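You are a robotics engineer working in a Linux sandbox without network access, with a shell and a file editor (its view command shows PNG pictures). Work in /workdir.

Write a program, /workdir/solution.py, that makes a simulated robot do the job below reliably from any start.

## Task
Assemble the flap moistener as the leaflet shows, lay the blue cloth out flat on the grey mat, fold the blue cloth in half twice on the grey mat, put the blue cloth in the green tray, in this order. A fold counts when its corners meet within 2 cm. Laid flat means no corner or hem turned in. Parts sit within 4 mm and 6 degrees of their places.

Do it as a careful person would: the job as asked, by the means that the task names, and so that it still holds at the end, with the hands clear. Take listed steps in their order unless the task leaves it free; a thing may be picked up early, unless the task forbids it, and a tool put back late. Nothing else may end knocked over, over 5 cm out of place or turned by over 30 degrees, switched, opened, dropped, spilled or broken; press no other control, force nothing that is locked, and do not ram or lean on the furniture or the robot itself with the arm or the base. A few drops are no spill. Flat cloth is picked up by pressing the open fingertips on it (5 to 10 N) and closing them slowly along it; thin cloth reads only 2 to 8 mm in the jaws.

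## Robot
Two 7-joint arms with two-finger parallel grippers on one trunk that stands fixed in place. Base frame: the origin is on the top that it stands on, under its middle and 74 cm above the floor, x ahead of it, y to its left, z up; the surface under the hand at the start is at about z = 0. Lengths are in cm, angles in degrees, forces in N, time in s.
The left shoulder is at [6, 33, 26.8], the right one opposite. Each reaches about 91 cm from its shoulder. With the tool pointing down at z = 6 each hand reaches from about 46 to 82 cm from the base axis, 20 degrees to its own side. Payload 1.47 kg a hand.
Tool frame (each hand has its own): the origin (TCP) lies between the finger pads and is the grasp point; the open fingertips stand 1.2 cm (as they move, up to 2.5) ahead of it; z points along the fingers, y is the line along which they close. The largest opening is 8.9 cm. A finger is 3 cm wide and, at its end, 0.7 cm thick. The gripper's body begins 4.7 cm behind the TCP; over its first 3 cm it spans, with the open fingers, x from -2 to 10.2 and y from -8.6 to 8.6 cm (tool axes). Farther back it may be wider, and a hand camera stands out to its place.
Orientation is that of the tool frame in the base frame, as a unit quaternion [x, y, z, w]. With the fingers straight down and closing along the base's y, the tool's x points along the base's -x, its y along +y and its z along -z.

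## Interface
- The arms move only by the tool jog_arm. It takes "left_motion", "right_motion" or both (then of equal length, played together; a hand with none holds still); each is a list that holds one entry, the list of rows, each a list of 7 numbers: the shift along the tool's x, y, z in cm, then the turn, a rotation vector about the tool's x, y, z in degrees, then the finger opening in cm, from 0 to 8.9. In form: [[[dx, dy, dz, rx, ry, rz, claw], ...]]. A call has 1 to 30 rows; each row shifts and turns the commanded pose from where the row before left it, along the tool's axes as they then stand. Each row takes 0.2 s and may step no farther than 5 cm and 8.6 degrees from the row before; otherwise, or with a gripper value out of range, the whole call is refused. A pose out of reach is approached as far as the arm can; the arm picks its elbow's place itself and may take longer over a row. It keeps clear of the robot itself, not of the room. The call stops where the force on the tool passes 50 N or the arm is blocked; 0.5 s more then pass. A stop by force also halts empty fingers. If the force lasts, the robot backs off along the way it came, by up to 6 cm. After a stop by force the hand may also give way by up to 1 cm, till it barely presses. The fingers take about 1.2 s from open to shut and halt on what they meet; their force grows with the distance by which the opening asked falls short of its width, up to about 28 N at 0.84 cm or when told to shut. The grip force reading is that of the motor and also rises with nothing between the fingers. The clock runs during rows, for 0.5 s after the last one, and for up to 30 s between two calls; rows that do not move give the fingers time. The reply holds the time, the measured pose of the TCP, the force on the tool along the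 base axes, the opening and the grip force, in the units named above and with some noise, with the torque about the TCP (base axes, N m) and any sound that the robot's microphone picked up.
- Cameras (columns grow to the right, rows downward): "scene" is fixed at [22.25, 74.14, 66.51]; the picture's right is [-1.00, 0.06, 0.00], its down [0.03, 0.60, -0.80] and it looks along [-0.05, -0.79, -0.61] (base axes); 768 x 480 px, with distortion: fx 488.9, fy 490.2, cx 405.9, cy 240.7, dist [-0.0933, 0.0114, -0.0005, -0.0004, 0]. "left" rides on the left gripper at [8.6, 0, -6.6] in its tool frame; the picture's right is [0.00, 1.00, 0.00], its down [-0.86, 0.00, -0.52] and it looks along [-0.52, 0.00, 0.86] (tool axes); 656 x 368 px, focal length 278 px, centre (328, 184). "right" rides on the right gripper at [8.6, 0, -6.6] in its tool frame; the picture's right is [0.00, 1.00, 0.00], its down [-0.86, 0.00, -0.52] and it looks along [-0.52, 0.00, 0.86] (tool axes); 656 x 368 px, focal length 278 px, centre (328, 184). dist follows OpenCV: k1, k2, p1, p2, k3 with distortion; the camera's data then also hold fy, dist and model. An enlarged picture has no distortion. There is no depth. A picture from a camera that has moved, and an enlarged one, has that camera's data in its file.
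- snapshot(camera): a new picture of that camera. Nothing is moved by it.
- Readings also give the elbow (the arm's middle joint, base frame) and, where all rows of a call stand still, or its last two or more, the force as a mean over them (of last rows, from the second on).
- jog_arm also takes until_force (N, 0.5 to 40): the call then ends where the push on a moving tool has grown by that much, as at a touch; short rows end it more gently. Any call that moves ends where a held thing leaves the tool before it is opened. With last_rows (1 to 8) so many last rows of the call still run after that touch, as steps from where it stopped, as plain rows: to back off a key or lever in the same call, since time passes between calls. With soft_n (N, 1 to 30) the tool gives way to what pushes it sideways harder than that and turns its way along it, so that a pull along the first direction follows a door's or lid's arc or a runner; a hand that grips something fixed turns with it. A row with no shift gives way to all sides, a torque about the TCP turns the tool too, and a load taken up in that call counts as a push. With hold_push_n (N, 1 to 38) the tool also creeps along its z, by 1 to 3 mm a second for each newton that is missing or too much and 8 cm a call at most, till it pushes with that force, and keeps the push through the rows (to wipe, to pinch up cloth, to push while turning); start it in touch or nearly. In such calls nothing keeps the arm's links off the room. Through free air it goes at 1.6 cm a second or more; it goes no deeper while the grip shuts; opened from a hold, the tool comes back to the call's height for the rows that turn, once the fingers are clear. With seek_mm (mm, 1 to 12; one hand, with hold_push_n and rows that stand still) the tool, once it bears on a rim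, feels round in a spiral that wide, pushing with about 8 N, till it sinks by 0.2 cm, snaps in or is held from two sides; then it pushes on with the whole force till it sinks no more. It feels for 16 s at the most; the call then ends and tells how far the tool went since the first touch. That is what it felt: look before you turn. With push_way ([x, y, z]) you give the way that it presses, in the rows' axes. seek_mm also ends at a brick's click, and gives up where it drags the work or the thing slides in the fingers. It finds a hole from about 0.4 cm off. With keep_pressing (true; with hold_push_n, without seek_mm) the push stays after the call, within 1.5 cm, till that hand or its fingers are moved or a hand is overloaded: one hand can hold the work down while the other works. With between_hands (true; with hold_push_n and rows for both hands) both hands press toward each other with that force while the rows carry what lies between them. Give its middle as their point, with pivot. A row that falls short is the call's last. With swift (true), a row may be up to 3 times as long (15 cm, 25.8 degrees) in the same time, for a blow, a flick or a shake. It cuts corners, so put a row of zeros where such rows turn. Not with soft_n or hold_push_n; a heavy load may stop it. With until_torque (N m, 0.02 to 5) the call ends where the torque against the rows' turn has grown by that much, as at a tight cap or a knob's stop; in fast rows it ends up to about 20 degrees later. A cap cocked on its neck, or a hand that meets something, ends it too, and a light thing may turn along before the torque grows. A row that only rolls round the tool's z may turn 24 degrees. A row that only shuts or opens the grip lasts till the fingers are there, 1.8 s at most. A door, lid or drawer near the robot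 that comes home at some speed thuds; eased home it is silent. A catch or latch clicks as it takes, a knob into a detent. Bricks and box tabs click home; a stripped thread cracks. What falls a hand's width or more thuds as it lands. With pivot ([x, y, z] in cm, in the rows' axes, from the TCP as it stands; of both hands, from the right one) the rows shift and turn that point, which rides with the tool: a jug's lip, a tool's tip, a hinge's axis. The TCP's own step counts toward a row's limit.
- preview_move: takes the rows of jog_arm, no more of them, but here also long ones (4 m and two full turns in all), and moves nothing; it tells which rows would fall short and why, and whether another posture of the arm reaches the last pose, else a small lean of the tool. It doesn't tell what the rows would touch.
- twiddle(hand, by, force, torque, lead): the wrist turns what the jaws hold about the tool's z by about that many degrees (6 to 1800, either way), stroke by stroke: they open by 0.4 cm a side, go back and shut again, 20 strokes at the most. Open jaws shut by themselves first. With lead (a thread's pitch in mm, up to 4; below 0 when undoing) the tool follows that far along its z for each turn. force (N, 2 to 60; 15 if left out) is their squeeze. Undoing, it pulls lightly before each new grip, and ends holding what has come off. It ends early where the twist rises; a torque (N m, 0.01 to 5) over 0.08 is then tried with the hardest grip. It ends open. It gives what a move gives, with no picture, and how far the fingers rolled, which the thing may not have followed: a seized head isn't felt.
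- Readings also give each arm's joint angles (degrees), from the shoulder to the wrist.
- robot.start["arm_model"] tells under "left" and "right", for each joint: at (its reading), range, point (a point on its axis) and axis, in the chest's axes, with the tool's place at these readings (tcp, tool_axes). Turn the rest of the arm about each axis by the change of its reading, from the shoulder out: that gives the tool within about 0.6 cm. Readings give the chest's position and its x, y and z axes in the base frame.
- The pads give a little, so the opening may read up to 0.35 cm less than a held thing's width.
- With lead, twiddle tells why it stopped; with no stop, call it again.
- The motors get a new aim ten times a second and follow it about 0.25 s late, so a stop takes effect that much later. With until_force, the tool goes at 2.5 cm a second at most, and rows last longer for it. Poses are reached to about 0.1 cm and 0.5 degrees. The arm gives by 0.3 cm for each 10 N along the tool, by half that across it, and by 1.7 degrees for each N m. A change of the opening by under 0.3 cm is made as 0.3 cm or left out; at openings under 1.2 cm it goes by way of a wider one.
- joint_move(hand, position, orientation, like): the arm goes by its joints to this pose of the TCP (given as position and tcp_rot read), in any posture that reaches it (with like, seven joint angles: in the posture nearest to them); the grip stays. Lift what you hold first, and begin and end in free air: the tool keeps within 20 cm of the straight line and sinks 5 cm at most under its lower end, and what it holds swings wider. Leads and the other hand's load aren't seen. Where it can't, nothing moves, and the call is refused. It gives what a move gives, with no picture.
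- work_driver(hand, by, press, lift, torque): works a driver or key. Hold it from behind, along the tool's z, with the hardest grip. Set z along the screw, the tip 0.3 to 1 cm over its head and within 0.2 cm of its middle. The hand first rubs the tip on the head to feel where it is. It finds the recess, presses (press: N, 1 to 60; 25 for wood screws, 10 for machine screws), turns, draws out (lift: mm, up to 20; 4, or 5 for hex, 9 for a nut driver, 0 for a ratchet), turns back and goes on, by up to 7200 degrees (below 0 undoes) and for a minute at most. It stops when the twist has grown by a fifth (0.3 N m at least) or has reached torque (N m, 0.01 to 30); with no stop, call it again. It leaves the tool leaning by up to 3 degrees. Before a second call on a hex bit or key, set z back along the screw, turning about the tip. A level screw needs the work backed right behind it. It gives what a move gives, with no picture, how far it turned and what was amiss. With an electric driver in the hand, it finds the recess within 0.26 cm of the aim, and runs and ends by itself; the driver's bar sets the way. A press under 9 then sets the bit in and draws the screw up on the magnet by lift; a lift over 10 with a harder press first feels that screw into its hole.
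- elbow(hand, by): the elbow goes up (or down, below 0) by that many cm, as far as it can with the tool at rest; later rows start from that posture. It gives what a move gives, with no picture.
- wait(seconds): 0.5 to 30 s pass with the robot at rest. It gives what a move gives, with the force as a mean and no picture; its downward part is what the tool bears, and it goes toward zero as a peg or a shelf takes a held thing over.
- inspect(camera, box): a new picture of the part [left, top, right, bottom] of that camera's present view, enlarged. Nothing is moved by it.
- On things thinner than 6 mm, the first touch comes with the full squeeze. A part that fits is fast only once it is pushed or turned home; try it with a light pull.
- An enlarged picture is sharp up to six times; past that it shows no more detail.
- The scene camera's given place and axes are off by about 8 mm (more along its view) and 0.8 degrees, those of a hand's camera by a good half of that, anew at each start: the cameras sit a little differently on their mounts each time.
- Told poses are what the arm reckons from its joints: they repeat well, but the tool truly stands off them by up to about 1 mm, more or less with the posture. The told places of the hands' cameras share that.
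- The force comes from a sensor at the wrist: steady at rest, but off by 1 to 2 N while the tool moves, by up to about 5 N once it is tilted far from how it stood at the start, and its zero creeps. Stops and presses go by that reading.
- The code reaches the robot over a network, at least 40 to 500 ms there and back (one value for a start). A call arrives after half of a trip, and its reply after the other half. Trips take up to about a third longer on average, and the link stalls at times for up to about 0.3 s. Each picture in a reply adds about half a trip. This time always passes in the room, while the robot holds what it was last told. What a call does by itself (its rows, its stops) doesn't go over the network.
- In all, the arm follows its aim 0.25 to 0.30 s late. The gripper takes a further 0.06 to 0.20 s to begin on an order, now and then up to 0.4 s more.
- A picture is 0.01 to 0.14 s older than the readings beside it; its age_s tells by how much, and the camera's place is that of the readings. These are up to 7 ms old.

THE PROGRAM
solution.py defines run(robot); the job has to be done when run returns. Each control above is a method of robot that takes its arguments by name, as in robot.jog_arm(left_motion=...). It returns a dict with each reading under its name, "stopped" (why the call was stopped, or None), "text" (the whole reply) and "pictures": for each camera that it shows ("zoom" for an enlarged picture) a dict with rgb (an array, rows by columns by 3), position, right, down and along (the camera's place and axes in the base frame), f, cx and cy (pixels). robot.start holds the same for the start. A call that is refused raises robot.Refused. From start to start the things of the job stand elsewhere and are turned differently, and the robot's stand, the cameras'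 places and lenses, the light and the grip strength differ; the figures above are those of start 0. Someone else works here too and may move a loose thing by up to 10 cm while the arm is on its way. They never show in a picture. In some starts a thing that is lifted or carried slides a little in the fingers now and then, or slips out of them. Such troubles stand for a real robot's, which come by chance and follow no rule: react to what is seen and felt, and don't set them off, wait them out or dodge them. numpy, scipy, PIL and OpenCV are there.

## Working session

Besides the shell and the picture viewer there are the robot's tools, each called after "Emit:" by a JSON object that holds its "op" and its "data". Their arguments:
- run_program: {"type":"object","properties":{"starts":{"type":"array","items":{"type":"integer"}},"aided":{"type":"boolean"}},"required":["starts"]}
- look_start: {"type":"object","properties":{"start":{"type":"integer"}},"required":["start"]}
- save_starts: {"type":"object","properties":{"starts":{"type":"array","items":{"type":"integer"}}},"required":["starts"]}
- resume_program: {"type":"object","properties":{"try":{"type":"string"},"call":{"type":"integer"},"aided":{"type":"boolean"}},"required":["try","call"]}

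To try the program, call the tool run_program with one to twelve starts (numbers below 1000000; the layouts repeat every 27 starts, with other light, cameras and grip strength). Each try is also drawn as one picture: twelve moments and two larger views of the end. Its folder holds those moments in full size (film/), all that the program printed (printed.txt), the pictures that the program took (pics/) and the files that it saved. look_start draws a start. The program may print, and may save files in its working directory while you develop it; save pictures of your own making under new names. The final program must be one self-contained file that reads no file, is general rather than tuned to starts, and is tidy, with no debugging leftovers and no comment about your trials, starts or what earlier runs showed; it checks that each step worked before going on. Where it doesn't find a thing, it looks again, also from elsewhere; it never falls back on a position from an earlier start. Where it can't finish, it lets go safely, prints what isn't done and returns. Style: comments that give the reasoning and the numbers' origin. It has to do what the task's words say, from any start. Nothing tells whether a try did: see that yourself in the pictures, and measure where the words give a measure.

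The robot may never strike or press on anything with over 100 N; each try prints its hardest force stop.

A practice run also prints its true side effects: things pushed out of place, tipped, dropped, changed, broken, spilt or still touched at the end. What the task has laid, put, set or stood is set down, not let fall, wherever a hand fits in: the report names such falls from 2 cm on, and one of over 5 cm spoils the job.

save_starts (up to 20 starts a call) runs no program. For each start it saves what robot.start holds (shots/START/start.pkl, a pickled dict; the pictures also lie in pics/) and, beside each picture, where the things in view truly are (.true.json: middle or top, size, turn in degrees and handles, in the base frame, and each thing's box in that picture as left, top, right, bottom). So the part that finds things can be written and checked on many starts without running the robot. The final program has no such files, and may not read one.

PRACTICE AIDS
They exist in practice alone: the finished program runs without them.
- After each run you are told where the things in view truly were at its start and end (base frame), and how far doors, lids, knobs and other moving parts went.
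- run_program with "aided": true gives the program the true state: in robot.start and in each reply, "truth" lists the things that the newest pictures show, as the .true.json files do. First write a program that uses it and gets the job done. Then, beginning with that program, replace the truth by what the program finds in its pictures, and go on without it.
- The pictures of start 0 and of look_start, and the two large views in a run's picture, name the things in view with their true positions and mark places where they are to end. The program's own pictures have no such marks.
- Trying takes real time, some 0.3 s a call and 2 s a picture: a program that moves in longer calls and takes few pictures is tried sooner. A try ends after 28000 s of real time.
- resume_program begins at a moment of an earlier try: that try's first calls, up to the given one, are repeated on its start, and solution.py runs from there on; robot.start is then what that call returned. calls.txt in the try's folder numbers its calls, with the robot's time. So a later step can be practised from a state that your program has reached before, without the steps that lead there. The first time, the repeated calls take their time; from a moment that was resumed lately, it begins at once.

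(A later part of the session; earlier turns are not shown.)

```bash
cd /workdir && for s in 1 5 9 13; do echo == $s; cut -c1-230 runs/023_start$s/log.txt; done
```

```text
== 1
variant 1 (3.4, 4.2) (2.6, 2.9) (2.6, 2.8)
24 look truth [[20.6, 22.4, 0.1], [25.5, 10.9, 0.2], [22.1, 20.7, 4.4], [19.8, 28.8, 0.1]] 0.22 6.5
24 look area 0.21 long 20 sides [10.89 19.92 10.8  15.91] cut [1.83 3.58 0.67 1.03] over -8.0 hems [1.94, 2.56] 
30 pinched left +0.0 [24.69 14.48  0.17] o 0.24 f [0.5 0.2 3.5] 
32 release l [46.57 37.02  0.81] 12 0.24
34 trail  (5s)
36 look truth [[37.6, 16.4, 0.2], [47.7, 36.0, 1.2], [44.0, 20.3, 0.1], [31.6, 6.5, 0.1]] 0.67 3.0
36 look area 0.68 long 37 sides [21.77 31.41 20.52 31.32] cut [0.38 6.33 1.76 3.03] over 9.2 hems [0.77, 1.73] 
43 pinched left +0.0 [46.59 34.88  0.22] o 0.33 f [1.5 1.6 7.2] 
44 pinched right +0.0 [33.04  9.01  0.18] o 0.27 f [-1.3 -0.8  5.9] 
46 stretch 30.0 [-1.6 -1.2 -0.3] [ 1.5  1.7 -0.4] 
47 release l [39.74 36.53  0.98] -134 0.27 r [18.7  15.44  0.57] 45 0.33
49 spread 34.0 True 
52 look truth [[32.0, 24.8, 0.1], [41.4, 37.5, 2.0], [41.7, 13.3, 0.1], [15.3, 17.4, 0.1]] 0.55 3.0
52 look area 0.56 long 36 sides [29.89 35.44 18.21 28.76] cut [3.84 0.29 9.06 0.01] over 6.7 hems [0.39, 0.44] 
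60 pinched left +0.0 [39.34 16.32  0.2 ] o 0.24 f [ 0.1 -1.9  5.7] 
61 pinched right +0.0 [18.98 16.55  0.17] o 0.39 f [-1.9 -0.8  7.3] 
65 stretch 22.9 [-1.  -0.1 -0.7] [ 1.5 -0.2  0. ] 
66 release l [41.96  4.18  0.62] 45 0.15 r [19.46  4.2   0.68] -45 0.33
68 spread 24.0 True (11s)
72 look truth [[29.1, 23.0, 0.2], [37.5, 27.0, 2.2], [42.9, 1.5, 0.5], [20.7, 5.0, 0.6]] 0.67 4.2
72 look area 0.69 long 33 sides [23.82 22.46 29.14 19.88] cut [ 0.49 -0.48  1.54  2.06] over -1.8 hems [0.66, 0.94, 1.21] 
80 pinched left +0.0 [35.95 25.18  0.21] o 0.33 f [-0.1  1.5  7.5] 
81 pinched right +0.0 [39.64  3.78  0.16] o 0.12 f [ 1.5 -1.5  7. ] 
85 pinched right +0.6 [38.81  4.26  0.15] o 0.24 f [ 1.6 -1.   7. ] 
88 stretch 21.9 [ 0.4 -1.4 -0.2] [0.2 1.2 0. ] 
89 release l [42.5  26.84  0.56] -45 0.33 r [42.62  5.35  0.76] 45 0.24
91 spread 24.0 True (3s)
94 look truth [[18.4, 30.7, 0.8], [42.9, 27.8, 2.1], [42.2, 4.6, 0.1], [23.1, 5.2, 0.1]] 0.93 2.1
94 look area 0.95 long 37 sides [28.66 27.99 28.46 27.95] cut [0.18 3.18 2.52 3.24] over 0.9 hems [0.81, 1.59, 1.86] 
94 spread 24.0 False 
100 pinched left +0.0 [23.57  5.34  0.15] o 0.33 f [-2.9  1.2 14.8] 
102 release l [46.66 37.12  0.86] -33 0.33
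104 trail  (4s)
106 look truth [[37.9, 20.7, 0.1], [38.5, 14.8, 0.1], [40.0, 17.9, 0.2], [46.2, 37.3, 1.0]] 0.49 2.8
106 look area 0.49 long 29 sides [25.86 33.92 21.81 18.  ] cut [7.4  2.11 5.82 0.08] over 3.6 hems [1.36, 1.36, 1.77] 
111 pinched left +0.0 [37.35 16.58  0.24] o 0.39 f [-1.7 -0.2 11.9] 
113 release l [46.8  36.98  0.86] -2 0.39
115 trail  (6s)
121 look truth [[37.6, 19.3, 2.4], [49.2, 36.6, 0.6], [45.1, 32.9, 0.4], [48.0, 14.3, 0.1]] 0.51 3.0
121 look area 0.51 long 29 sides [23.92 33.79 12.57 19.2 ] cut [-0.08  6.11  1.05  0.4 ] over 10.3 hems [1.3, 1.5, 1.82] 
127 pinched left +0.0 [46.84 15.99  0.32] o 0.24 f [ 0.  -1.6  6.7] 
129 release l [46.52 37.11  0.75] 8 0.24
131 trail  (5s)
Traceback (most recent call last):
  File "solution.py", line 2498, in run
    try: f(robot)
         ~^^^^^^^
  File "solution.py", line 2570, in run
    outline = job.lay_flat(); builtins.print('flat')
  File "solution.py", line 2355, in lay_flat
    raise Trouble("the cloth does not lie flat")
<run_path>.Trouble: the cloth does not lie flat

== 5
variant 5 (3.4, 3.7) (2.6, 2.9) (3.4, 3.6)
24 look truth [[25.7, 25.3, 0.1], [28.1, 12.7, 0.9], [26.0, 23.3, 5.3], [24.8, 31.8, 0.1]] 0.22 6.6
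24 look area 0.21 long 20 sides [12.54 20.56  8.62 16.22] cut [ 2.76  3.25  2.41 -0.26] over -8.9 hems [1.45, 1.64, 2.14] 
30 pinched left +0.0 [27.45 15.68  0.21] o 0.24 f [ 0.  -1.2  4.9] 
32 release l [40.45 33.71  0.67] 12 0.24
34 trail  
37 look truth [[25.3, 18.8, 3.4], [41.8, 34.5, 2.8], [37.7, 19.7, 0.1], [13.8, 10.9, 0.1]] 0.63 3.6
37 look area 0.65 long 38 sides [16.27 28.91 22.12 32.2 ] cut [0.78 2.57 1.15 2.22] over -2.2 hems [0.77] 
44 pinched left +0.0 [40.59 32.15  0.18] o 0.32 f [0.8 2.1 6.7] 
45 pinched right +0.0 [16.08 13.58  0.11] o 0.29 f [-1.6 -1.5  8.5] 
47 stretch 32.2 [-1.4 -1.9 -0.3] [ 1.9  2.1 -0.1] 
48 release l [62.62 27.02  0.64] 44 0.32 r [40.    4.58  0.61] 44 0.24
50 spread 34.0 True 
62 look truth [[37.2, 30.9, 0.1], [63.0, 31.1, 1.5], [48.0, 21.9, 0.1], [38.5, 4.4, 0.1]] 0.69 3.0
62 look area 0.69 long 36 sides [21.18 24.57 32.42 32.4 ] cut [5.35 0.79 5.81 0.32] over 24.3 hems [0.41, 0.82, 1.14] 
72 pinched left +0.0 [60.87 27.83  0.22] o 0.35 f [0.5 1.7 6.9] 
73 pinched right +0.0 [39.93 28.23  0.07] o 0.00 f [-0.9  0.6  6.6] 
77 pinched right +0.6 [40.39 27.56  0.08] o 0.29 f [-0.9  2.   6.5] 
82 stretch 24.2 [-0.7 -0.1 -0.4] [ 1.1  0.  -0.4] 
83 release l [41.6   0.73  0.65] 45 0.35 r [17.64  0.72  0.67] -45 0.29
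85 spread 24.0 True (5s)
89 look truth [[18.3, -1.8, 2.2], [40.5, 2.1, 0.6], [44.9, 25.0, 0.1], [17.9, 23.1, 2.1]] 0.94 2.2
89 look area 0.95 long 39 sides [28.12 28.11 27.39 28.4 ] cut [ 1.52  1.15  3.73 -0.08] over 0.8 hems [] 
96 pinched left +0.0 [42.53 22.2   0.22] o 0.24 f [1.1 1.  6.1] 
98 release l [15.8   4.44  0.79] -40 0.24
100 trail  
102 look truth [[39.7, 29.3, 0.1], [31.5, 22.3, 1.9], [16.5, 4.3, 3.6], [30.8, 25.1, 0.4]] 0.35 3.7
102 look area 0.35 long 36 sides [ 0.41 43.47 21.87 29.98] cut [ 0.23  0.11 10.89  0.34] over 5.3 hems [0.69, 1.16, 1.91] 
109 pinched left +0.0 [37.26 26.91  0.21] o 0.13 f [ 0.7 -0.1  5.9] 
113 pinched left +0.6 [36.55 26.33  0.2 ] o 0.24 f [1.  1.7 6.8] 
114 pinched right +0.0 [18.37  5.81  0.23] o 0.29 f [-2.1 -0.3  6.2] 
116 stretch 32.6 [-1.4 -2.  -0.3] [1.1 2.2 0. ] 
117 release l [62.78 27.26  0.68] 44 0.24 r [39.93  4.28  0.72] 44 0.24
119 spread 34.0 True (9s)
122 look truth [[65.8, 29.6, 0.1], [43.1, 23.1, 0.8], [36.7, 5.0, 1.7], [41.3, 26.8, 0.1]] 0.46 3.5
122 look area 0.45 long 39 sides [28.2  47.61 13.   13.83] cut [-2.85  7.12  3.69  0.37] over 24.2 hems [0.68, 0.99, 1.45] 
130 pinched left +0.0 [63.61 27.81  0.24] o 0.29 f [0.3 0.1 6.8] 
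131 pinched right +0.0 [44.01 23.6   0.15] o 0.24 f [-0.9  0.   6.4] 
133 stretch 22.0 [-1.6 -0.3 -0.3] [ 1.4 -0.1  0. ] 
134 release l [40.48  0.92  0.58] 44 0.32 r [18.47  0.95  0.61] -44 0.24
136 spread 24.0 True (5s)
140 look truth [[42.3, 1.9, 0.1], [42.1, 18.2, 0.9], [18.2, 25.6, 0.1], [18.5, 1.0, 1.7]] 0.71 2.8
140 look area 0.72 long 36 sides [25.5  16.44 27.47 29.06] cut [ 3.25 -0.11  0.5   1.82] over -2.2 hems [0.83, 1.06, 1.17] 
150 pinched left +0.0 [40.15 15.56  0.24] o 0.35 f [1.4 1.2 6.2] 
151 pinched right +0.0 [20.31 22.9   0.11] o 0.13 f [-1.2  1.6  5.4] 
155 pinched right +0.6 [21.27 21.94  0.1 ] o 0.19 f [-1.8  0.7  7.2] 
157 stretch 22.6 [-0.8 -0.2 -0.2] [ 0.8  0.2 -0.2] 
158 release l [40.81  0.81  0.67] 45 0.32 r [18.41  0.72  0.71] -45 0.19
160 spread 24.0 True (4s)
Traceback (most recent call last):
  File "solution.py", line 2498, in run
    try: f(robot)
         ~^^^^^^^
  File "solution.py", line 2570, in run
    outline = job.lay_flat(); builtins.print('flat')
  File "solution.py", line 2355, in lay_flat
    raise Trouble("the cloth does not lie flat")
<run_path>.Trouble: the cloth does not lie flat

== 9
variant 9 (3.4, 4.2) (3.2, 3.9) (3.4, 3.6)
24 look truth [[22.9, 18.3, 0.6], [26.2, 6.4, 0.2], [21.4, 15.6, 5.4], [22.6, 24.8, 0.1]] 0.22 7.0
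24 look area 0.21 long 21 sides [22.53 14.47 16.09  7.2 ] cut [0.   6.28 0.94 0.85] over -7.9 hems [1.05, 1.7, 1.89] 
30 pinched left +0.0 [26.31 10.26  0.23] o 0.24 f [ 1.1 -1.4  6.2] 
32 release l [16.71 -7.68  0.66] 0 0.24
34 trail  
37 look truth [[19.7, 9.6, 0.1], [16.7, -9.3, 0.1], [34.7, 11.4, 0.8], [18.0, 27.0, 0.2]] 0.54 4.3
37 look area 0.54 long 36 sides [24.8  30.14 28.13 21.97] cut [0.02 6.95 0.49 4.29] over 6.2 hems [1.71, 1.91] 
37 spread 34.0 False (6s)
43 pinched right +0.0 [18.19 23.5   0.37] o 0.29 f [-0.9  1.8  6.7] 
45 release r [16.79 -8.06  0.82] 16 0.29
47 trail  (7s)
49 look truth [[17.8, 3.9, 0.1], [27.4, 15.5, 0.1], [32.0, 9.9, 0.1], [17.6, -8.2, 2.8]] 0.33 4.3
49 look area 0.33 long 33 sides [ 7.13 30.24 13.09 32.54] cut [2.86 0.35 5.17 2.02] over 1.0 hems [1.39, 1.8, 1.9] 
56 still_there True [26.    0.73 23.    1.  ] 
57 pinched left +0.0 [27.68 15.98  0.36] o 0.35 f [1.5 1.2 6.9] 
58 pinched right +0.0 [17.79 -6.79  0.34] o 0.99 f [-1.8 -0.6  5.3] 
60 stretch 30.0 [ 0.3 -2.5 -0.1] [-0.3  2.  -0.1] 
61 release l [41.53 28.86  0.72] -90 0.29 r [41.31 -0.92  0.54] -90 0.96
63 spread 34.0 True 
66 look truth [[22.0, 12.5, 0.1], [40.9, 29.6, 0.1], [40.3, 24.4, 0.3], [44.5, 4.2, 0.1]] 0.51 5.5
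66 look area 0.52 long 31 sides [25.35 15.36 19.35 30.37] cut [1.91 0.97 0.38 2.33] over 5.0 hems [1.09, 1.18, 1.37] 
73 pinched left +0.0 [26.25 13.31  0.17] o 0.00 f [-2.2  0.4  7.9] 
77 pinched left +0.6 [27.09 13.52  0.16] o 0.24 f [-2.8 -0.4 10.5] 
78 pinched right +0.0 [42.39  7.34  0.29] o 0.48 f [-0.3 -0.1  6.6] 
80 stretch 17.7 [ 2.1 -0.3 -0.5] [-2.6 -0.4  0. ] 
81 release l [18.06 -3.85  0.69] -45 0.24 r [35.81 -3.65  0.55] 45 0.45
83 spread 24.0 True (17s)
86 look truth [[16.0, -7.5, 0.1], [15.8, 18.9, 2.0], [40.3, 15.7, 1.5], [37.8, -5.2, 0.1]] 0.77 3.0
86 look area 0.80 long 34 sides [22.92 28.14 22.73 28.44] cut [1.57 2.34 0.71 2.  ] over -0.8 hems [1.52, 2.51, 2.66] 
92 still_there True [25.    0.84 18.    1.  ] 
93 pinched left +0.0 [18.03 -4.37  0.17] o 0.29 f [-1.  -1.4  5.6] 
95 release l [29.77 28.15  0.8 ] -32 0.29
97 trail  
99 look truth [[30.9, 27.3, 2.9], [16.6, 13.8, 0.8], [13.6, -1.7, 0.4], [31.6, 16.4, 0.1]] 0.42 3.1
99 look area 0.42 long 37 sides [ 6.49 30.23 16.89 39.54] cut [1.43 2.14 1.25 4.85] over -1.4 hems [1.09, 2.03, 2.25] 
106 pinched left +0.0 [30.66 26.48  0.17] o 0.77 f [1.4 1.  6.8] 
107 pinched right +0.0 [14.12  2.67  0.71] o 0.19 f [-0.4  0.   6.1] 
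109 stretch 33.4 [ 0.1 -1.8 -0.2] [-0.3  1.8  0. ] 
110 release l [41.41 30.44  0.68] -90 0.72 r [41.47 -2.32  0.71] 89 0.16
112 spread 34.0 True 
115 look truth [[43.7, 33.2, 1.4], [25.2, 16.9, 0.1], [41.2, 1.5, 0.6], [28.4, 17.0, 0.4]] 0.43 2.4
115 look area 0.42 long 36 sides [10.94 16.63 36.37 19.93] cut [-1.29  1.89  0.97  0.21] over 2.2 hems [1.08, 1.23, 2.16] 
122 pinched left +0.0 [40.91 31.81  0.18] o 0.19 f [1.  0.7 5.9] 
123 pinched right +0.0 [29.77 17.46  0.42] o 0.00 f [-0.6 -0.3  7.1] 
127 pinched right +0.6 [30.48 17.42  0.45] o 0.40 f [-2.  -0.2  8.2] 
129 stretch 22.2 [-0.2 -1.1 -0.8] [-0.6  0.9  0. ] 
130 release l [12.73 19.04  1.31] -135 0.19 r [12.67 -2.64  0.98] 134 0.24
132 spread 24.0 True (21s)
Traceback (most recent call last):
  File "solution.py", line 2498, in run
    try: f(robot)
         ~^^^^^^^
  File "solution.py", line 2570, in run
    outline = job.lay_flat(); builtins.print('flat')
  File "solution.py", line 2355, in lay_flat
    raise Trouble("the cloth does not lie flat")
<run_path>.Trouble: the cloth does not lie flat

== 13
variant 13 (3.4, 4.2) (3.2, 3.9) (2.6, 2.8)
24 look truth [[21.4, 24.4, 0.4], [24.5, 12.3, 0.2], [22.0, 21.9, 4.5], [22.3, 32.1, 0.1]] 0.22 6.5
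24 look area 0.22 long 20 sides [13.77 20.37  8.23 16.45] cut [2.8  4.89 0.4  0.39] over -6.5 hems [0.98, 2.89] 
30 pinched left +0.0 [24.47 15.88  0.15] o 0.23 f [-0.5 -2.   6.8] 
32 release l [46.33 37.73  0.7 ] 2 0.23
34 trail  (5s)
38 look truth [[35.5, 17.1, 0.8], [47.1, 37.0, 1.4], [42.1, 24.9, 0.1], [21.7, 12.6, 0.1]] 0.6 2.8
38 look area 0.61 long 38 sides [18.51 32.49 19.37 32.7 ] cut [0.13 7.35 0.39 2.62] over 4.6 hems [0.6, 1.27] 
46 pinched left +0.0 [45.91 35.83  0.2 ] o 0.36 f [0.5 0.5 7. ] 
47 pinched right +0.0 [24.67 15.54  0.15] o 0.29 f [-2.  -1.2  7. ] 
49 stretch 30.0 [-1.1 -2.  -0.1] [1.5 1.5 0.1] 
50 release l [31.67 36.59  1.03] -134 0.36 r [10.65 15.67  1.13] 45 0.29
52 spread 34.0 True 
55 look truth [[30.1, 24.1, 0.1], [34.2, 37.0, 2.0], [33.0, 13.5, 0.1], [9.1, 20.1, 0.1]] 0.49 2.3
55 look area 0.49 long 34 sides [ 26.69  31.45 230.56 273.04] cut [  3.42   0.55   5.27 235.74] over 170.8 hems [0.43, 0.85, 1.67] 
55 spread 24.0 False 
64 pinched left +0.0 [30.42 16.21  0.16] o 0.00 f [ 1.7 -1.3  5.7] 
68 pinched left +0.6 [29.43 16.98  0.19] o 0.23 f [ 0.3 -2.1  6.1] 
69 pinched right +0.0 [12.19 19.38  0.44] o 0.32 f [-1.3 -1.3  8. ] 
71 stretch 19.4 [-0.7 -0.4  0.3] [ 1.  -0.2 -0.4] 
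72 release l [41.36  1.23  0.65] 45 0.23 r [22.39  1.39  0.58] -44 0.32
74 spread 24.0 True (27s)
78 look truth [[16.1, 24.5, 0.2], [42.8, 23.1, 2.1], [44.0, -1.3, 0.3], [20.5, 1.8, 0.2]] 0.89 2.5
78 look area 0.90 long 38 sides [28.7  24.71 27.31 29.57] cut [1.68 3.18 1.35 1.55] over -0.7 hems [0.5, 0.63, 1.1] 
86 pinched left +0.0 [41.1  21.93  0.26] o 0.52 f [1.1 0.  8.3] 
87 pinched right +0.0 [19.02 22.27  0.17] o 0.20 f [-1.3  0.6  6.1] 
89 stretch 21.4 [ 0.3 -2.5  0.7] [ 0.2  2.2 -0.2] 
90 release l [17.69 25.02  1.36] 45 0.23 r [17.62  4.02  0.68] 134 0.20
92 spread 24.0 True (4s)
95 look truth [[19.0, 2.0, 0.1], [17.4, 27.8, 2.5], [41.5, 30.3, 0.3], [41.3, 4.2, 0.1]] 0.91 2.5
95 look area 0.94 long 38 sides [27.47 27.9  29.1  28.1 ] cut [1.48 2.19 2.59 1.38] over -1.9 hems [0.77, 0.89, 0.96] 
102 pinched left +0.0 [39.14 27.08  0.13] o 0.23 f [0.7 1.8 7.4] 
103 pinched right +0.0 [38.29  6.1   0.17] o 0.92 f [ 0.1 -1.1  6.8] 
105 stretch 23.9 [ 0.  -2.2  0.6] [0.  1.3 0. ] 
106 release l [43.7  24.81  0.59] -45 0.20 r [43.89  1.3   0.53] 45 0.92
108 spread 24.0 True (11s)
111 look truth [[21.7, -3.9, 0.1], [20.0, 23.7, 2.5], [45.6, 27.4, 0.8], [44.2, 2.7, 0.1]] 0.95 2.5
111 look area 0.97 long 39 sides [28.88 28.45 29.   27.76] cut [0.88 0.79 4.45 1.1 ] over 4.1 hems [0.44, 0.71, 1.38] 
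111 spread 24.0 False 
118 pinched left +0.0 [43.12 23.94  0.14] o 0.29 f [0.8 1.1 6.7] 
119 pinched right +0.0 [22.26 21.4   0.15] o 0.32 f [-1.1  1.1  7.5] 
121 stretch 22.0 [ 0.3 -1.3  0.4] [0.2 1.  0.1] 
122 release l [17.61 25.41  1.49] 45 0.23 r [17.71  3.59  0.64] 135 0.32
124 spread 24.0 True 
127 look truth [[42.3, 0.3, 0.1], [15.3, 2.0, 1.2], [14.6, 26.8, 0.1], [40.9, 26.0, 0.1]] 0.93 1.9
127 look area 0.97 long 38 sides [28.59 28.94 28.03 28.55] cut [1.79 0.54 2.57 1.76] over -2.5 hems [0.29, 0.64, 0.99] 
135 pinched left +0.0 [39.45  3.1   0.16] o 0.16 f [ 0.9 -1.5  6.4] 
136 pinched right +0.0 [18.21  4.35  0.16] o 0.32 f [-0.6 -1.8  6. ] 
138 stretch 20.6 [-1.2 -0.4  0.1] [ 1.4 -0.1 -0.4] 
139 release l [42.09  1.38  0.53] 44 0.16 r [21.92  1.16  0.61] -44 0.32
141 spread 24.0 True (6s)
Traceback (most recent call last):
  File "solution.py", line 2498, in run
    try: f(robot)
         ~^^^^^^^
  File "solution.py", line 2570, in run
    outline = job.lay_flat(); builtins.print('flat')
  File "solution.py", line 2355, in lay_flat
    raise Trouble("the cloth does not lie flat")
<run_path>.Trouble: the cloth does not lie flat
```

```bash
cd /workdir/dev && cat outs.py && python3 outs.py 7 0.55 start1 start5 start9 start13 start20 start11
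```

```text
from tops import *
# outs.py cols scale run:n,n | run (all) : ortho views of the cloth looks, with outline and true corners
ims=[];lab=[]
for a in sys.argv[3:]:
    run,_,ns=a.partition(':'); run='/workdir/runs/'+[d for d in sorted(os.listdir('/workdir/runs')) if d.endswith(run) or d==run][-1]; O={}
    f=open(run+'/outs.pkl','rb')
    while True:
        try: o=pickle.load(f); O[o['n']]=o
        except EOFError: break
    rig,vs,_=load(run,1,9999,pickle.load(open(run+'/mounts.pkl','rb'))) if 0 else (None,None,None)
    rb=type('R',(),{})(); rb.start=pickle.load(open('/workdir/shots/1/start.pkl','rb')); rig=Rig(rb); M=pickle.load(open(run+'/mounts.pkl','rb'))
    for d in pics(run):
        if d['n'] in O and (not ns or str(d['n']) in ns.split(',')):
            o=O[d['n']]; h=d['tag']; rig.take(d['read']); rig.arms[h].mount[:]=M[h]; v=View(d['pic'],rig.arms[h],[])
            H=float(os.environ.get('H',20)); im,P=ortho(v,(o['loop'].min(0)+o['loop'].max(0))/2,int(H),int(160/H)); im=(255*(im/255.)**0.7).astype(np.uint8)
            for c,ang in o['corners']: cv2.circle(im,P(c),2,(0,255,0),-1)
            for i,k in enumerate((o['truth'] or {}).get('own_corners',[])): cv2.circle(im,P(k),5,(0,0,255),1); cv2.putText(im,str(i),(P(k)[0]+6,P(k)[1]),0,0.4,(0,255,255),1)
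            ims.append(im); lab.append('%s:%d'%(run.split('start')[1],d['n']))
mont(ims,int(sys.argv[1]),'/workdir/view/a.png',float(sys.argv[2]),lab)
```

View /workdir/view/a.png

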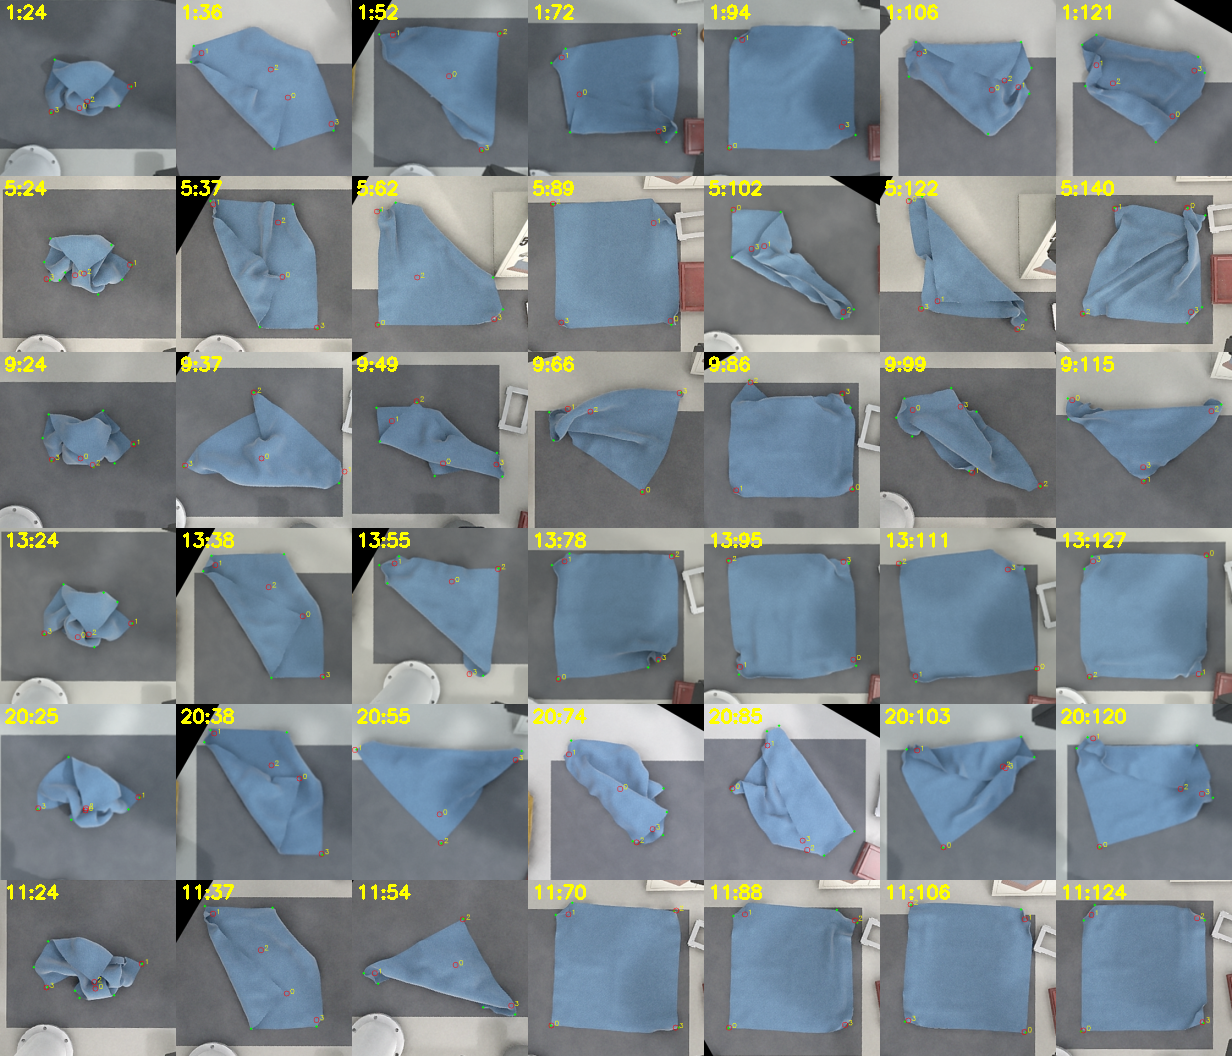

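```bash
cd /workdir/dev && python3 outs.py 3 1.4 start11:70,88,106,124 start13:127 start5:89; cut -c1-200 ../runs/023_start11/log.txt | head -50
```

```text
variant 11 (3.4, 3.7) (3.2, 3.9) (2.6, 2.8)
24 look truth [[20.3, 21.7, 0.1], [25.9, 11.3, 0.6], [21.8, 22.0, 4.9], [20.5, 32.9, 0.3]] 0.27 5.6
24 look area 0.26 long 25 sides [12.83 22.79 10.75 17.73] cut [0.99 1.58 2.41 1.01] over -5.8 hems [1.35, 1.59, 1.99] 
30 pinched left +0.0 [24.8  14.43  0.21] o 0.27 f [ 0.9 -0.7  6.3] 
32 release l [40.34 33.96  0.73] 19 0.27
34 trail  
37 look truth [[23.2, 16.4, 0.2], [41.4, 33.2, 0.9], [33.1, 22.3, 0.1], [17.3, 9.7, 0.1]] 0.63 2.9
37 look area 0.64 long 37 sides [21.84 31.3  17.73 31.22] cut [0.49 6.32 0.37 2.  ] over -2.3 hems [0.63, 2.27] 
44 pinched left +0.0 [40.63 32.76  0.19] o 0.23 f [0.5 2.  7.5] 
45 pinched right +0.0 [18.85 11.64  0.18] o 0.30 f [-2.  -0.3  7.2] 
47 stretch 34.6 [-1.3 -1.1 -0.2] [ 0.9  2.1 -0.1] 
48 release l [33.41 38.16  1.05] 44 0.23 r [ 9.01 14.01  1.06] 45 0.27
50 spread 34.0 True 
54 look truth [[23.2, 15.1, 0.1], [21.3, 33.5, 2.7], [33.6, 13.5, 0.1], [13.9, 2.5, 0.5]] 0.4 2.8
54 look area 0.40 long 36 sides [23.74  1.57 22.39 38.41] cut [ 1.99 -2.16 -1.39  0.76] over -0.5 hems [0.8, 1.07, 1.36] 
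61 pinched left +0.0 [20.89 32.27  0.81] o 0.30 f [-0.8  2.   9.2] 
62 pinched right +0.0 [30.2  14.84  0.14] o 0.15 f [1.4 0.1 6. ] 
64 stretch 25.0 [ 0.1 -2.1 -0.3] [ 0.5  2.6 -0.2] 
65 release l [42.81 25.23  0.64] -45 0.27 r [42.58  0.51  0.59] 44 0.15
67 spread 24.0 True (6s)
70 look truth [[18.8, 27.4, 0.1], [44.0, 23.6, 0.6], [44.9, -0.9, 0.1], [18.3, -0.8, 0.1]] 0.96 1.7
70 look area 0.97 long 38 sides [28.12 28.23 28.22 28.21] cut [1.7  1.39 2.29 0.13] over 1.5 hems [0.38, 0.84, 1.09] 
70 spread 24.0 False 
78 pinched left +0.0 [42.12  1.4   0.22] o 0.34 f [ 1.2 -2.   6.7] 
79 pinched right +0.0 [20.51  1.39  0.12] o 0.27 f [-1.1 -0.2  6.4] 
81 stretch 20.9 [-1.5  0.  -0.3] [ 1.6  0.6 -0.5] 
82 release l [40.98  0.84  0.74] 44 0.23 r [20.32  1.14  0.5 ] 134 0.27
84 spread 24.0 True (12s)
88 look truth [[17.8, 26.3, 0.1], [43.6, 22.7, 0.9], [42.2, -2.3, 0.1], [18.5, 0.0, 0.1]] 0.94 2.1
88 look area 0.95 long 38 sides [28.14 26.94 28.66 28.32] cut [2.84 1.96 2.52 0.08] over 1.1 hems [1.1, 1.27, 2.25] 
96 pinched left +0.0 [41.91 22.05  0.22] o 0.34 f [-0.1  1.7  7.7] 
97 pinched right +0.0 [20.11 24.18  0.15] o 0.23 f [-1.   2.1  6.2] 
99 stretch 23.2 [-0.9 -0.6 -0.5] [ 0.2  0.7 -0.7] 
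100 release l [42.05  0.86  0.71] 44 0.34 r [19.27  0.9   0.74] -45 0.27
102 spread 24.0 True (6s)
106 look truth [[18.5, -1.4, 0.8], [44.1, -1.6, 0.1], [47.4, 24.5, 0.3], [21.1, 24.9, 1.5]] 0.96 2.2
106 look area 0.98 long 39 sides [28.35 28.3  28.27 28.57] cut [0.35 2.65 0.82 1.7 ] over 2.7 hems [0.47, 0.85, 0.99] 
106 spread 24.0 False (37s)
114 pinched left +0.0 [44.86 21.89  0.2 ] o 0.27 f [1.7 1.2 6.6] 
115 pinched right +0.0 [23.15 23.05  0.15] o 0.23 f [-1.4  2.5  5.9] 
117 stretch 24.3 [-1.3 -0.4 -0.4] [ 1.6  0.4 -0.4] 
118 release l [42.59  1.04  0.54] 44 0.23 r [18.65  1.1   0.54] -45 0.23
120 spread 24.0 True (29s)
124 look truth [[15.6, 25.6, 0.1], [41.9, 23.8, 1.7], [41.2, -0.2, 2.7], [17.5, -1.5, 0.1]] 0.94 2.7
124 look area 0.97 long 38 sides [27.99 27.8  28.96 28.6 ] cut [1.98 2.67 2.4  0.57] over -0.9 hems [0.4, 0.9, 1.37] 
124 spread 24.0 False 
124 spread 24.0 False 
131 pinched left +0.0 [19.39  1.09  0.17] o 0.34 f [-0.5 -1.8  4.3] 
133 release l [40.56 33.87  0.9 ] -35 0.34
135 trail  
```

View /workdir/view/a.png

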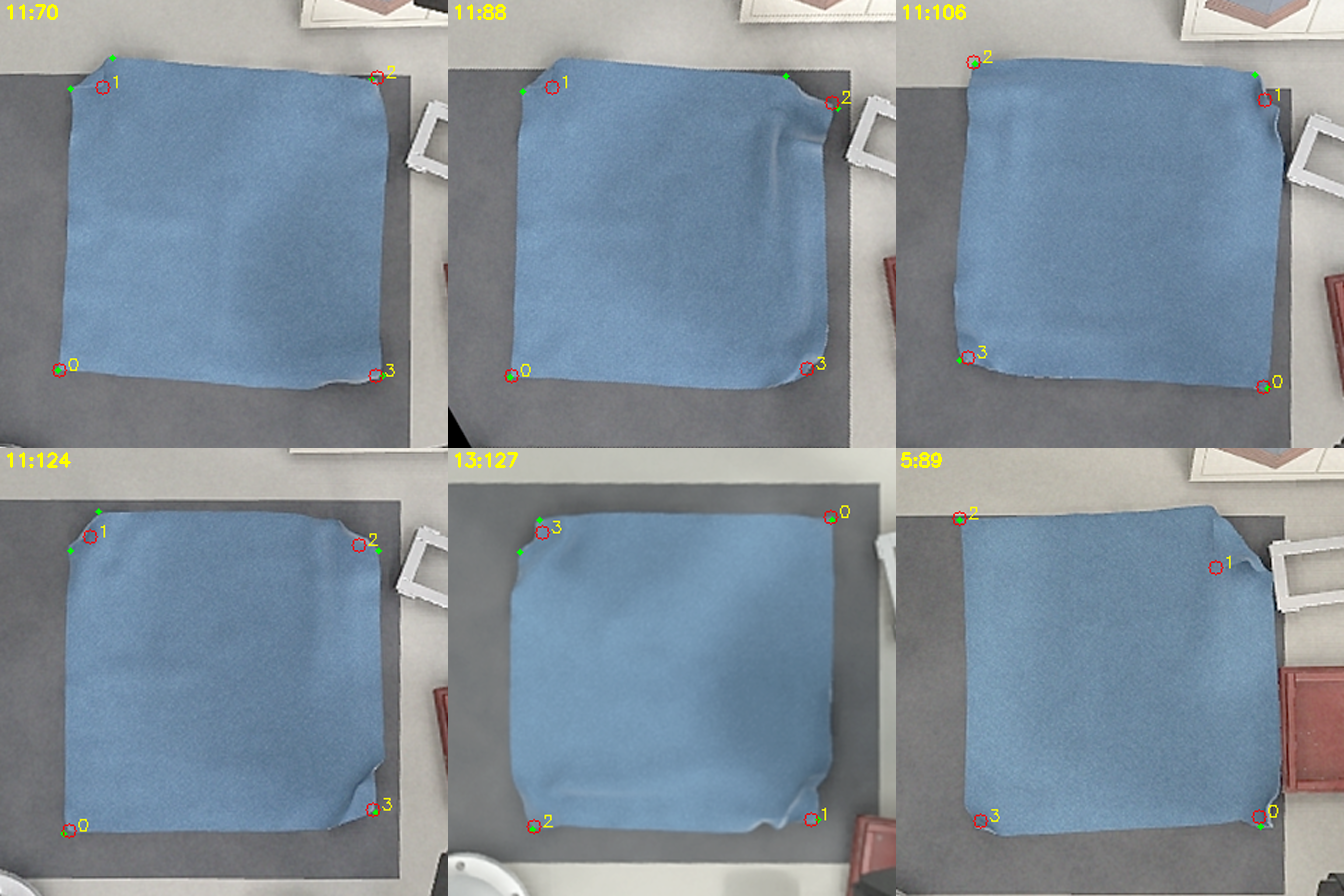

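```bash
cd /workdir; cat dev/devlib.py dev/mkstate.py; sed -n 76,84p runs/023_start11/spy.txt | cut -c1-250; sed -n 76,84p runs/023_start11/calls.txt | cut -c1-200
```

```text
# ---- DEV ONLY ----
import builtins, pickle, time
_log = open('log.txt', 'w')
np.set_printoptions(precision=2, suppress=True, linewidth=200)
def log(*a): builtins.print(*a, file=_log, flush=True)
class Spy:
    def __init__(s, robot):
        s._r = robot; s.start = robot.start; s.Refused = robot.Refused; s.T = {}; s.n = 0; s.calls = open('spy.txt', 'w'); s.t0 = time.time(); s.note(robot.start); s.pics = []
        s.keep('start', robot.start); SPY.append(s)
    def note(s, r):
        for x in r.get('truth', []): s.T.setdefault(x['name'], {}).update(x)
        if 'left_position' in r: s.last = r
    def keep(s, tag, r):
        for c, p in r.get('pictures', {}).items():
            q = {k: v for k, v in p.items() if k != 'rgb'}; q['png'] = cv2.imencode('.png', p['rgb'][..., ::-1])[1]
            s.pics.append(dict(n=s.n, tag=tag, cam=c, pic=q, truth=r.get('truth'), read={k: v for k, v in s.last.items() if k.startswith(('left_', 'right_', 'time'))}))
            pickle.dump(s.pics[-1], open('pics.pkl', 'ab'))
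    def __getattr__(s, name):
        f = getattr(s._r, name)
        def call(**k):
            s.n += 1
            try: r = f(**k)
            except s._r.Refused as e:
                builtins.print(s.n, name, 'REFUSED', e, file=s.calls, flush=True); raise
            s.note(r); s.keep(k.get('camera', name), r)
            hs = [h for h in HANDS if h + '_motion' in k or k.get('hand') == h]
            o = {a: b for a, b in k.items() if not a.endswith('_motion') and a not in ('position', 'orientation', 'like', 'hand')}
            msg = [x[:170] for x in r['text'].split('\n') if 'left_position' in r and not x.startswith(('left_', 'right_', 'chest', 'time_s')) and 'joints allow' not in x]
            builtins.print(s.n, '%.0f' % (time.time() - s.t0), r.get('time_s', ''), name, o, *['%s%d p%s f%s o%s q%s' % (h[0].upper(), len(k[h + '_motion'][0]) if h + '_motion' in k else 0, r[h + '_position'], r[h + '_wrist_force'], r[h + '_opening'], [int(x) for x in r[h + '_joint angles']]) for h in hs if h + '_position' in r], *msg, file=s.calls, flush=True)
            return r
        return call
def truth_obstacles(rig, T):
    for n, x in T.items():
        if 'centre' in x and 'size' in x and 'cloth' not in n:
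            sz = x['size'] if n != 'white roller' else [3.8, 8.8, 4.2]
            rig.obstacles[n] = Box(x['centre'][:2], x['yaw'], sz[0], sz[1], x['foot_top_z'][1])
    if 'grey mat' in T and 'moistener leaflet' in T:
        m = np.array(T['grey mat']['top'][:2]); n = way(T['grey mat']['yaw'] + 90)
        if n @ (np.array(T['moistener leaflet']['centre'][:2]) - m) < 0: n = -n
        rig.obstacles['wall'] = Wall(m + 48.5 * n, n)
def cam_pose(eye, side, lean=0.0):
    r = hand_down(side, CAMERA_LEAN - lean)
    return np.asarray(eye, float) - r @ CAMERA_AT, r
def guarded(f):
    def run(robot):
        try: f(robot)
        except Exception as e:
            import traceback; log(traceback.format_exc()[-1200:]); builtins.print('EXC', repr(e)[:100])
    return run

def _wrap(cls, name, show):
    f = getattr(cls, name)
    def g(self, *a, **k):
        t0 = time.process_time(); r = f(self, *a, **k); m = show(self, a, r)
        if m is not None: log(SPY[0].n, name, m, '(%.0fs)' % (time.process_time() - t0) if time.process_time() - t0 > 3 else '')
        return r
    setattr(cls, name, g)
SPY = []
FITS = open('fits.pkl', 'wb')
def _fit(s, a, r):
    p = s.part; pts = s.edges(np.zeros(6))[0] @ p.r.T + p.p; u = s.view.project(pts)
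    pickle.dump(dict(n=SPY[0].n, name=p.name, share=s.share, u=u, shown=s.view.shows(u)), FITS); FITS.flush()
    return '%s %.2f %s yaw %.1f tilt %.1f moved %s' % (p.name, s.share, p.p, p.yaw, np.degrees(np.arccos(min(p.r[2, 2], 1))), (p.middle() - s.middle) @ s.axes)
_wrap(Fit, 'adopt', _fit)
_wrap(Assembly, 'take', lambda s, a, r: '%s %s pitch %s open %s' % (a[0].name, r[0].name, r[1], r[0].opening))
_wrap(Assembly, 'insert', lambda s, a, r: '%s %s' % (a[1].name, r))
_wrap(Assembly, 'in_place', lambda s, a, r: '%s %s %s' % (a[0].name, r, (a[0].p - s.seat_of(a[0])) @ s.bearer(a[0]).r))
_wrap(Assembly, 'slide', lambda s, a, r: '%s %s' % (a, r))
_wrap(Assembly, 'make_room', lambda s, a, r: '')
_wrap(Assembly, 'hunt', lambda s, a, r: a[0].name)
def print(*a): log(SPY[0].n if SPY else '', 'PRINT', *a); builtins.print(*[str(x).replace('; the commanded pose is now the measured one', '').replace('; looking again', '') for x in a])
# mkstate.py RUN : embed what a resumed run needs (arm model, mounts, mat, obstacles) in dev/state.py
import sys,os,pickle,base64,json,glob,numpy as np
run='/workdir/runs/'+sys.argv[1]; s=int(run.split('start')[1])
st=pickle.load(open(f'/workdir/shots/{s if s<29 else s%27}/start.pkl','rb'))
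extra={k:st[k] for k in ('arm_model','chest position')}
extra['pictures']={h:dict(f=st['pictures'][h]['f'],rgb=np.zeros((368,656,0),np.uint8)) for h in('left','right')}
T={}
for f in glob.glob(f'/workdir/shots/{s if s<29 else s%27}/**/*.true.json',recursive=True):
    d=json.load(open(f)); d=d if isinstance(d,list) else d.get('things',d)
    for x in d: T.setdefault(x['name'],{}).update(x)
room=pickle.load(open(run+'/room.pkl','rb')) if os.path.exists(run+'/room.pkl') else None
d=dict(extra=extra,mounts=pickle.load(open(run+'/mounts.pkl','rb')),mat=pickle.load(open(run+'/mat.pkl','rb'))[0],T=T,room=room)
open('state.py','w').write('import base64\nSTATE = pickle.loads(base64.b64decode(%r))\n'%base64.b64encode(pickle.dumps(d))+'''
def resumed(robot):
    robot = Spy(robot); now = robot.wait(seconds=0.5)
    robot.start = {**now, **STATE['extra']}; rig = Rig(robot)
    for h, a in rig.arms.items(): a.mount[:] = STATE['mounts'][h]; a.claw = 0 if a.opening < 1.2 else min(a.opening, 8.9)
    pickle.dump(STATE['mounts'], open('mounts.pkl', 'wb')); pickle.dump((STATE['mat'], ''), open('mat.pkl', 'wb'))
    if STATE['room']:
        for n, (c, d) in STATE['room'].items(): o = globals()[c].__new__(globals()[c]); o.__dict__.update(d); rig.obstacles[n] = o
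    else: truth_obstacles(rig, STATE['T'])
    pickle.dump({n: (type(o).__name__, o.__dict__) for n, o in rig.obstacles.items()}, open('room.pkl', 'wb'))
    return robot, rig, STATE['mat']
''')
76 336 197.8 jog_arm {'until_force': 3} R8 p[19.45, -0.03, 2.63] f[0.2, 0.6, 0.0] o3.46 q[62, 4, 4, 152, 0, 23, -72] stopped in row 7 (right hand): the force on the tool changed by as much as was asked; the commanded pose now lies on the row's line, 
77 337  snapshot {'camera': 'right'}
78 341 200.4 jog_arm {'hold_push_n': 7} L8 p[42.1, 1.42, 2.67] f[1.2, -2.0, 6.7] o0.34 q[46, 21, -5, 127, 3, 31, 93]
79 347 202.8 jog_arm {'hold_push_n': 7} R8 p[20.51, 1.4, 2.56] f[-1.1, -0.2, 6.4] o0.27 q[62, 6, 4, 149, -1, 24, -72]
80 358 207.2 jog_arm {} L15 p[40.44, 35.65, 32.74] f[-0.5, -0.4, -0.4] o0.23 q[22, -37, -25, 133, -6, 71, 1] R15 p[20.73, 34.02, 32.4] f[0.3, 0.5, -0.3] o0.27 q[67, 21, 10, 83, 4, 48, -105]
81 363 209.3 jog_arm {'until_force': 2.5} L23 p[41.21, 35.61, 32.71] f[-1.5, 0.0, -0.3] o0.23 q[50, -47, -42, 131, -23, 76, 18] R23 p[20.0, 34.0, 32.38] f[1.6, 0.6, -0.5] o0.27 q[68, 21, 10, 84, 3, 48, -104] stopped in row 4 (right hand): the force o
82 379 215.8 jog_arm {} L28 p[40.97, 0.85, 3.18] f[-0.6, -0.8, 1.0] o0.23 q[75, 23, -32, 127, 22, 34, 71] R28 p[20.33, 1.13, 2.94] f[-0.1, 1.1, 0.1] o0.27 q[54, 5, 12, 149, -2, 24, -66]
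83 383 218.1 jog_arm {} L1 p[40.98, 0.9, 3.17] f[-0.3, -0.4, -0.2] o3.04 q[75, 23, -32, 127, 22, 34, 71] R1 p[20.3, 1.14, 2.92] f[-0.4, 0.8, -0.3] o2.96 q[54, 5, 12, 149, -2, 24, -65]
84 385 220.8 jog_arm {} L6 p[41.08, 12.73, 16.99] f[-0.1, -0.1, -0.3] o3.04 q[75, -11, -43, 136, -10, 52, 47] R6 p[20.23, 12.9, 16.86] f[-0.6, 0.6, -0.4] o2.96 q[56, 5, 17, 120, -1, 53, -96]
76 197.8 s jog_arm
77 197.9 s snapshot
78 200.4 s jog_arm
79 202.8 s jog_arm
80 207.2 s jog_arm
81 209.3 s jog_arm
82 215.8 s jog_arm
83 218.1 s jog_arm
84 220.8 s jog_arm
```

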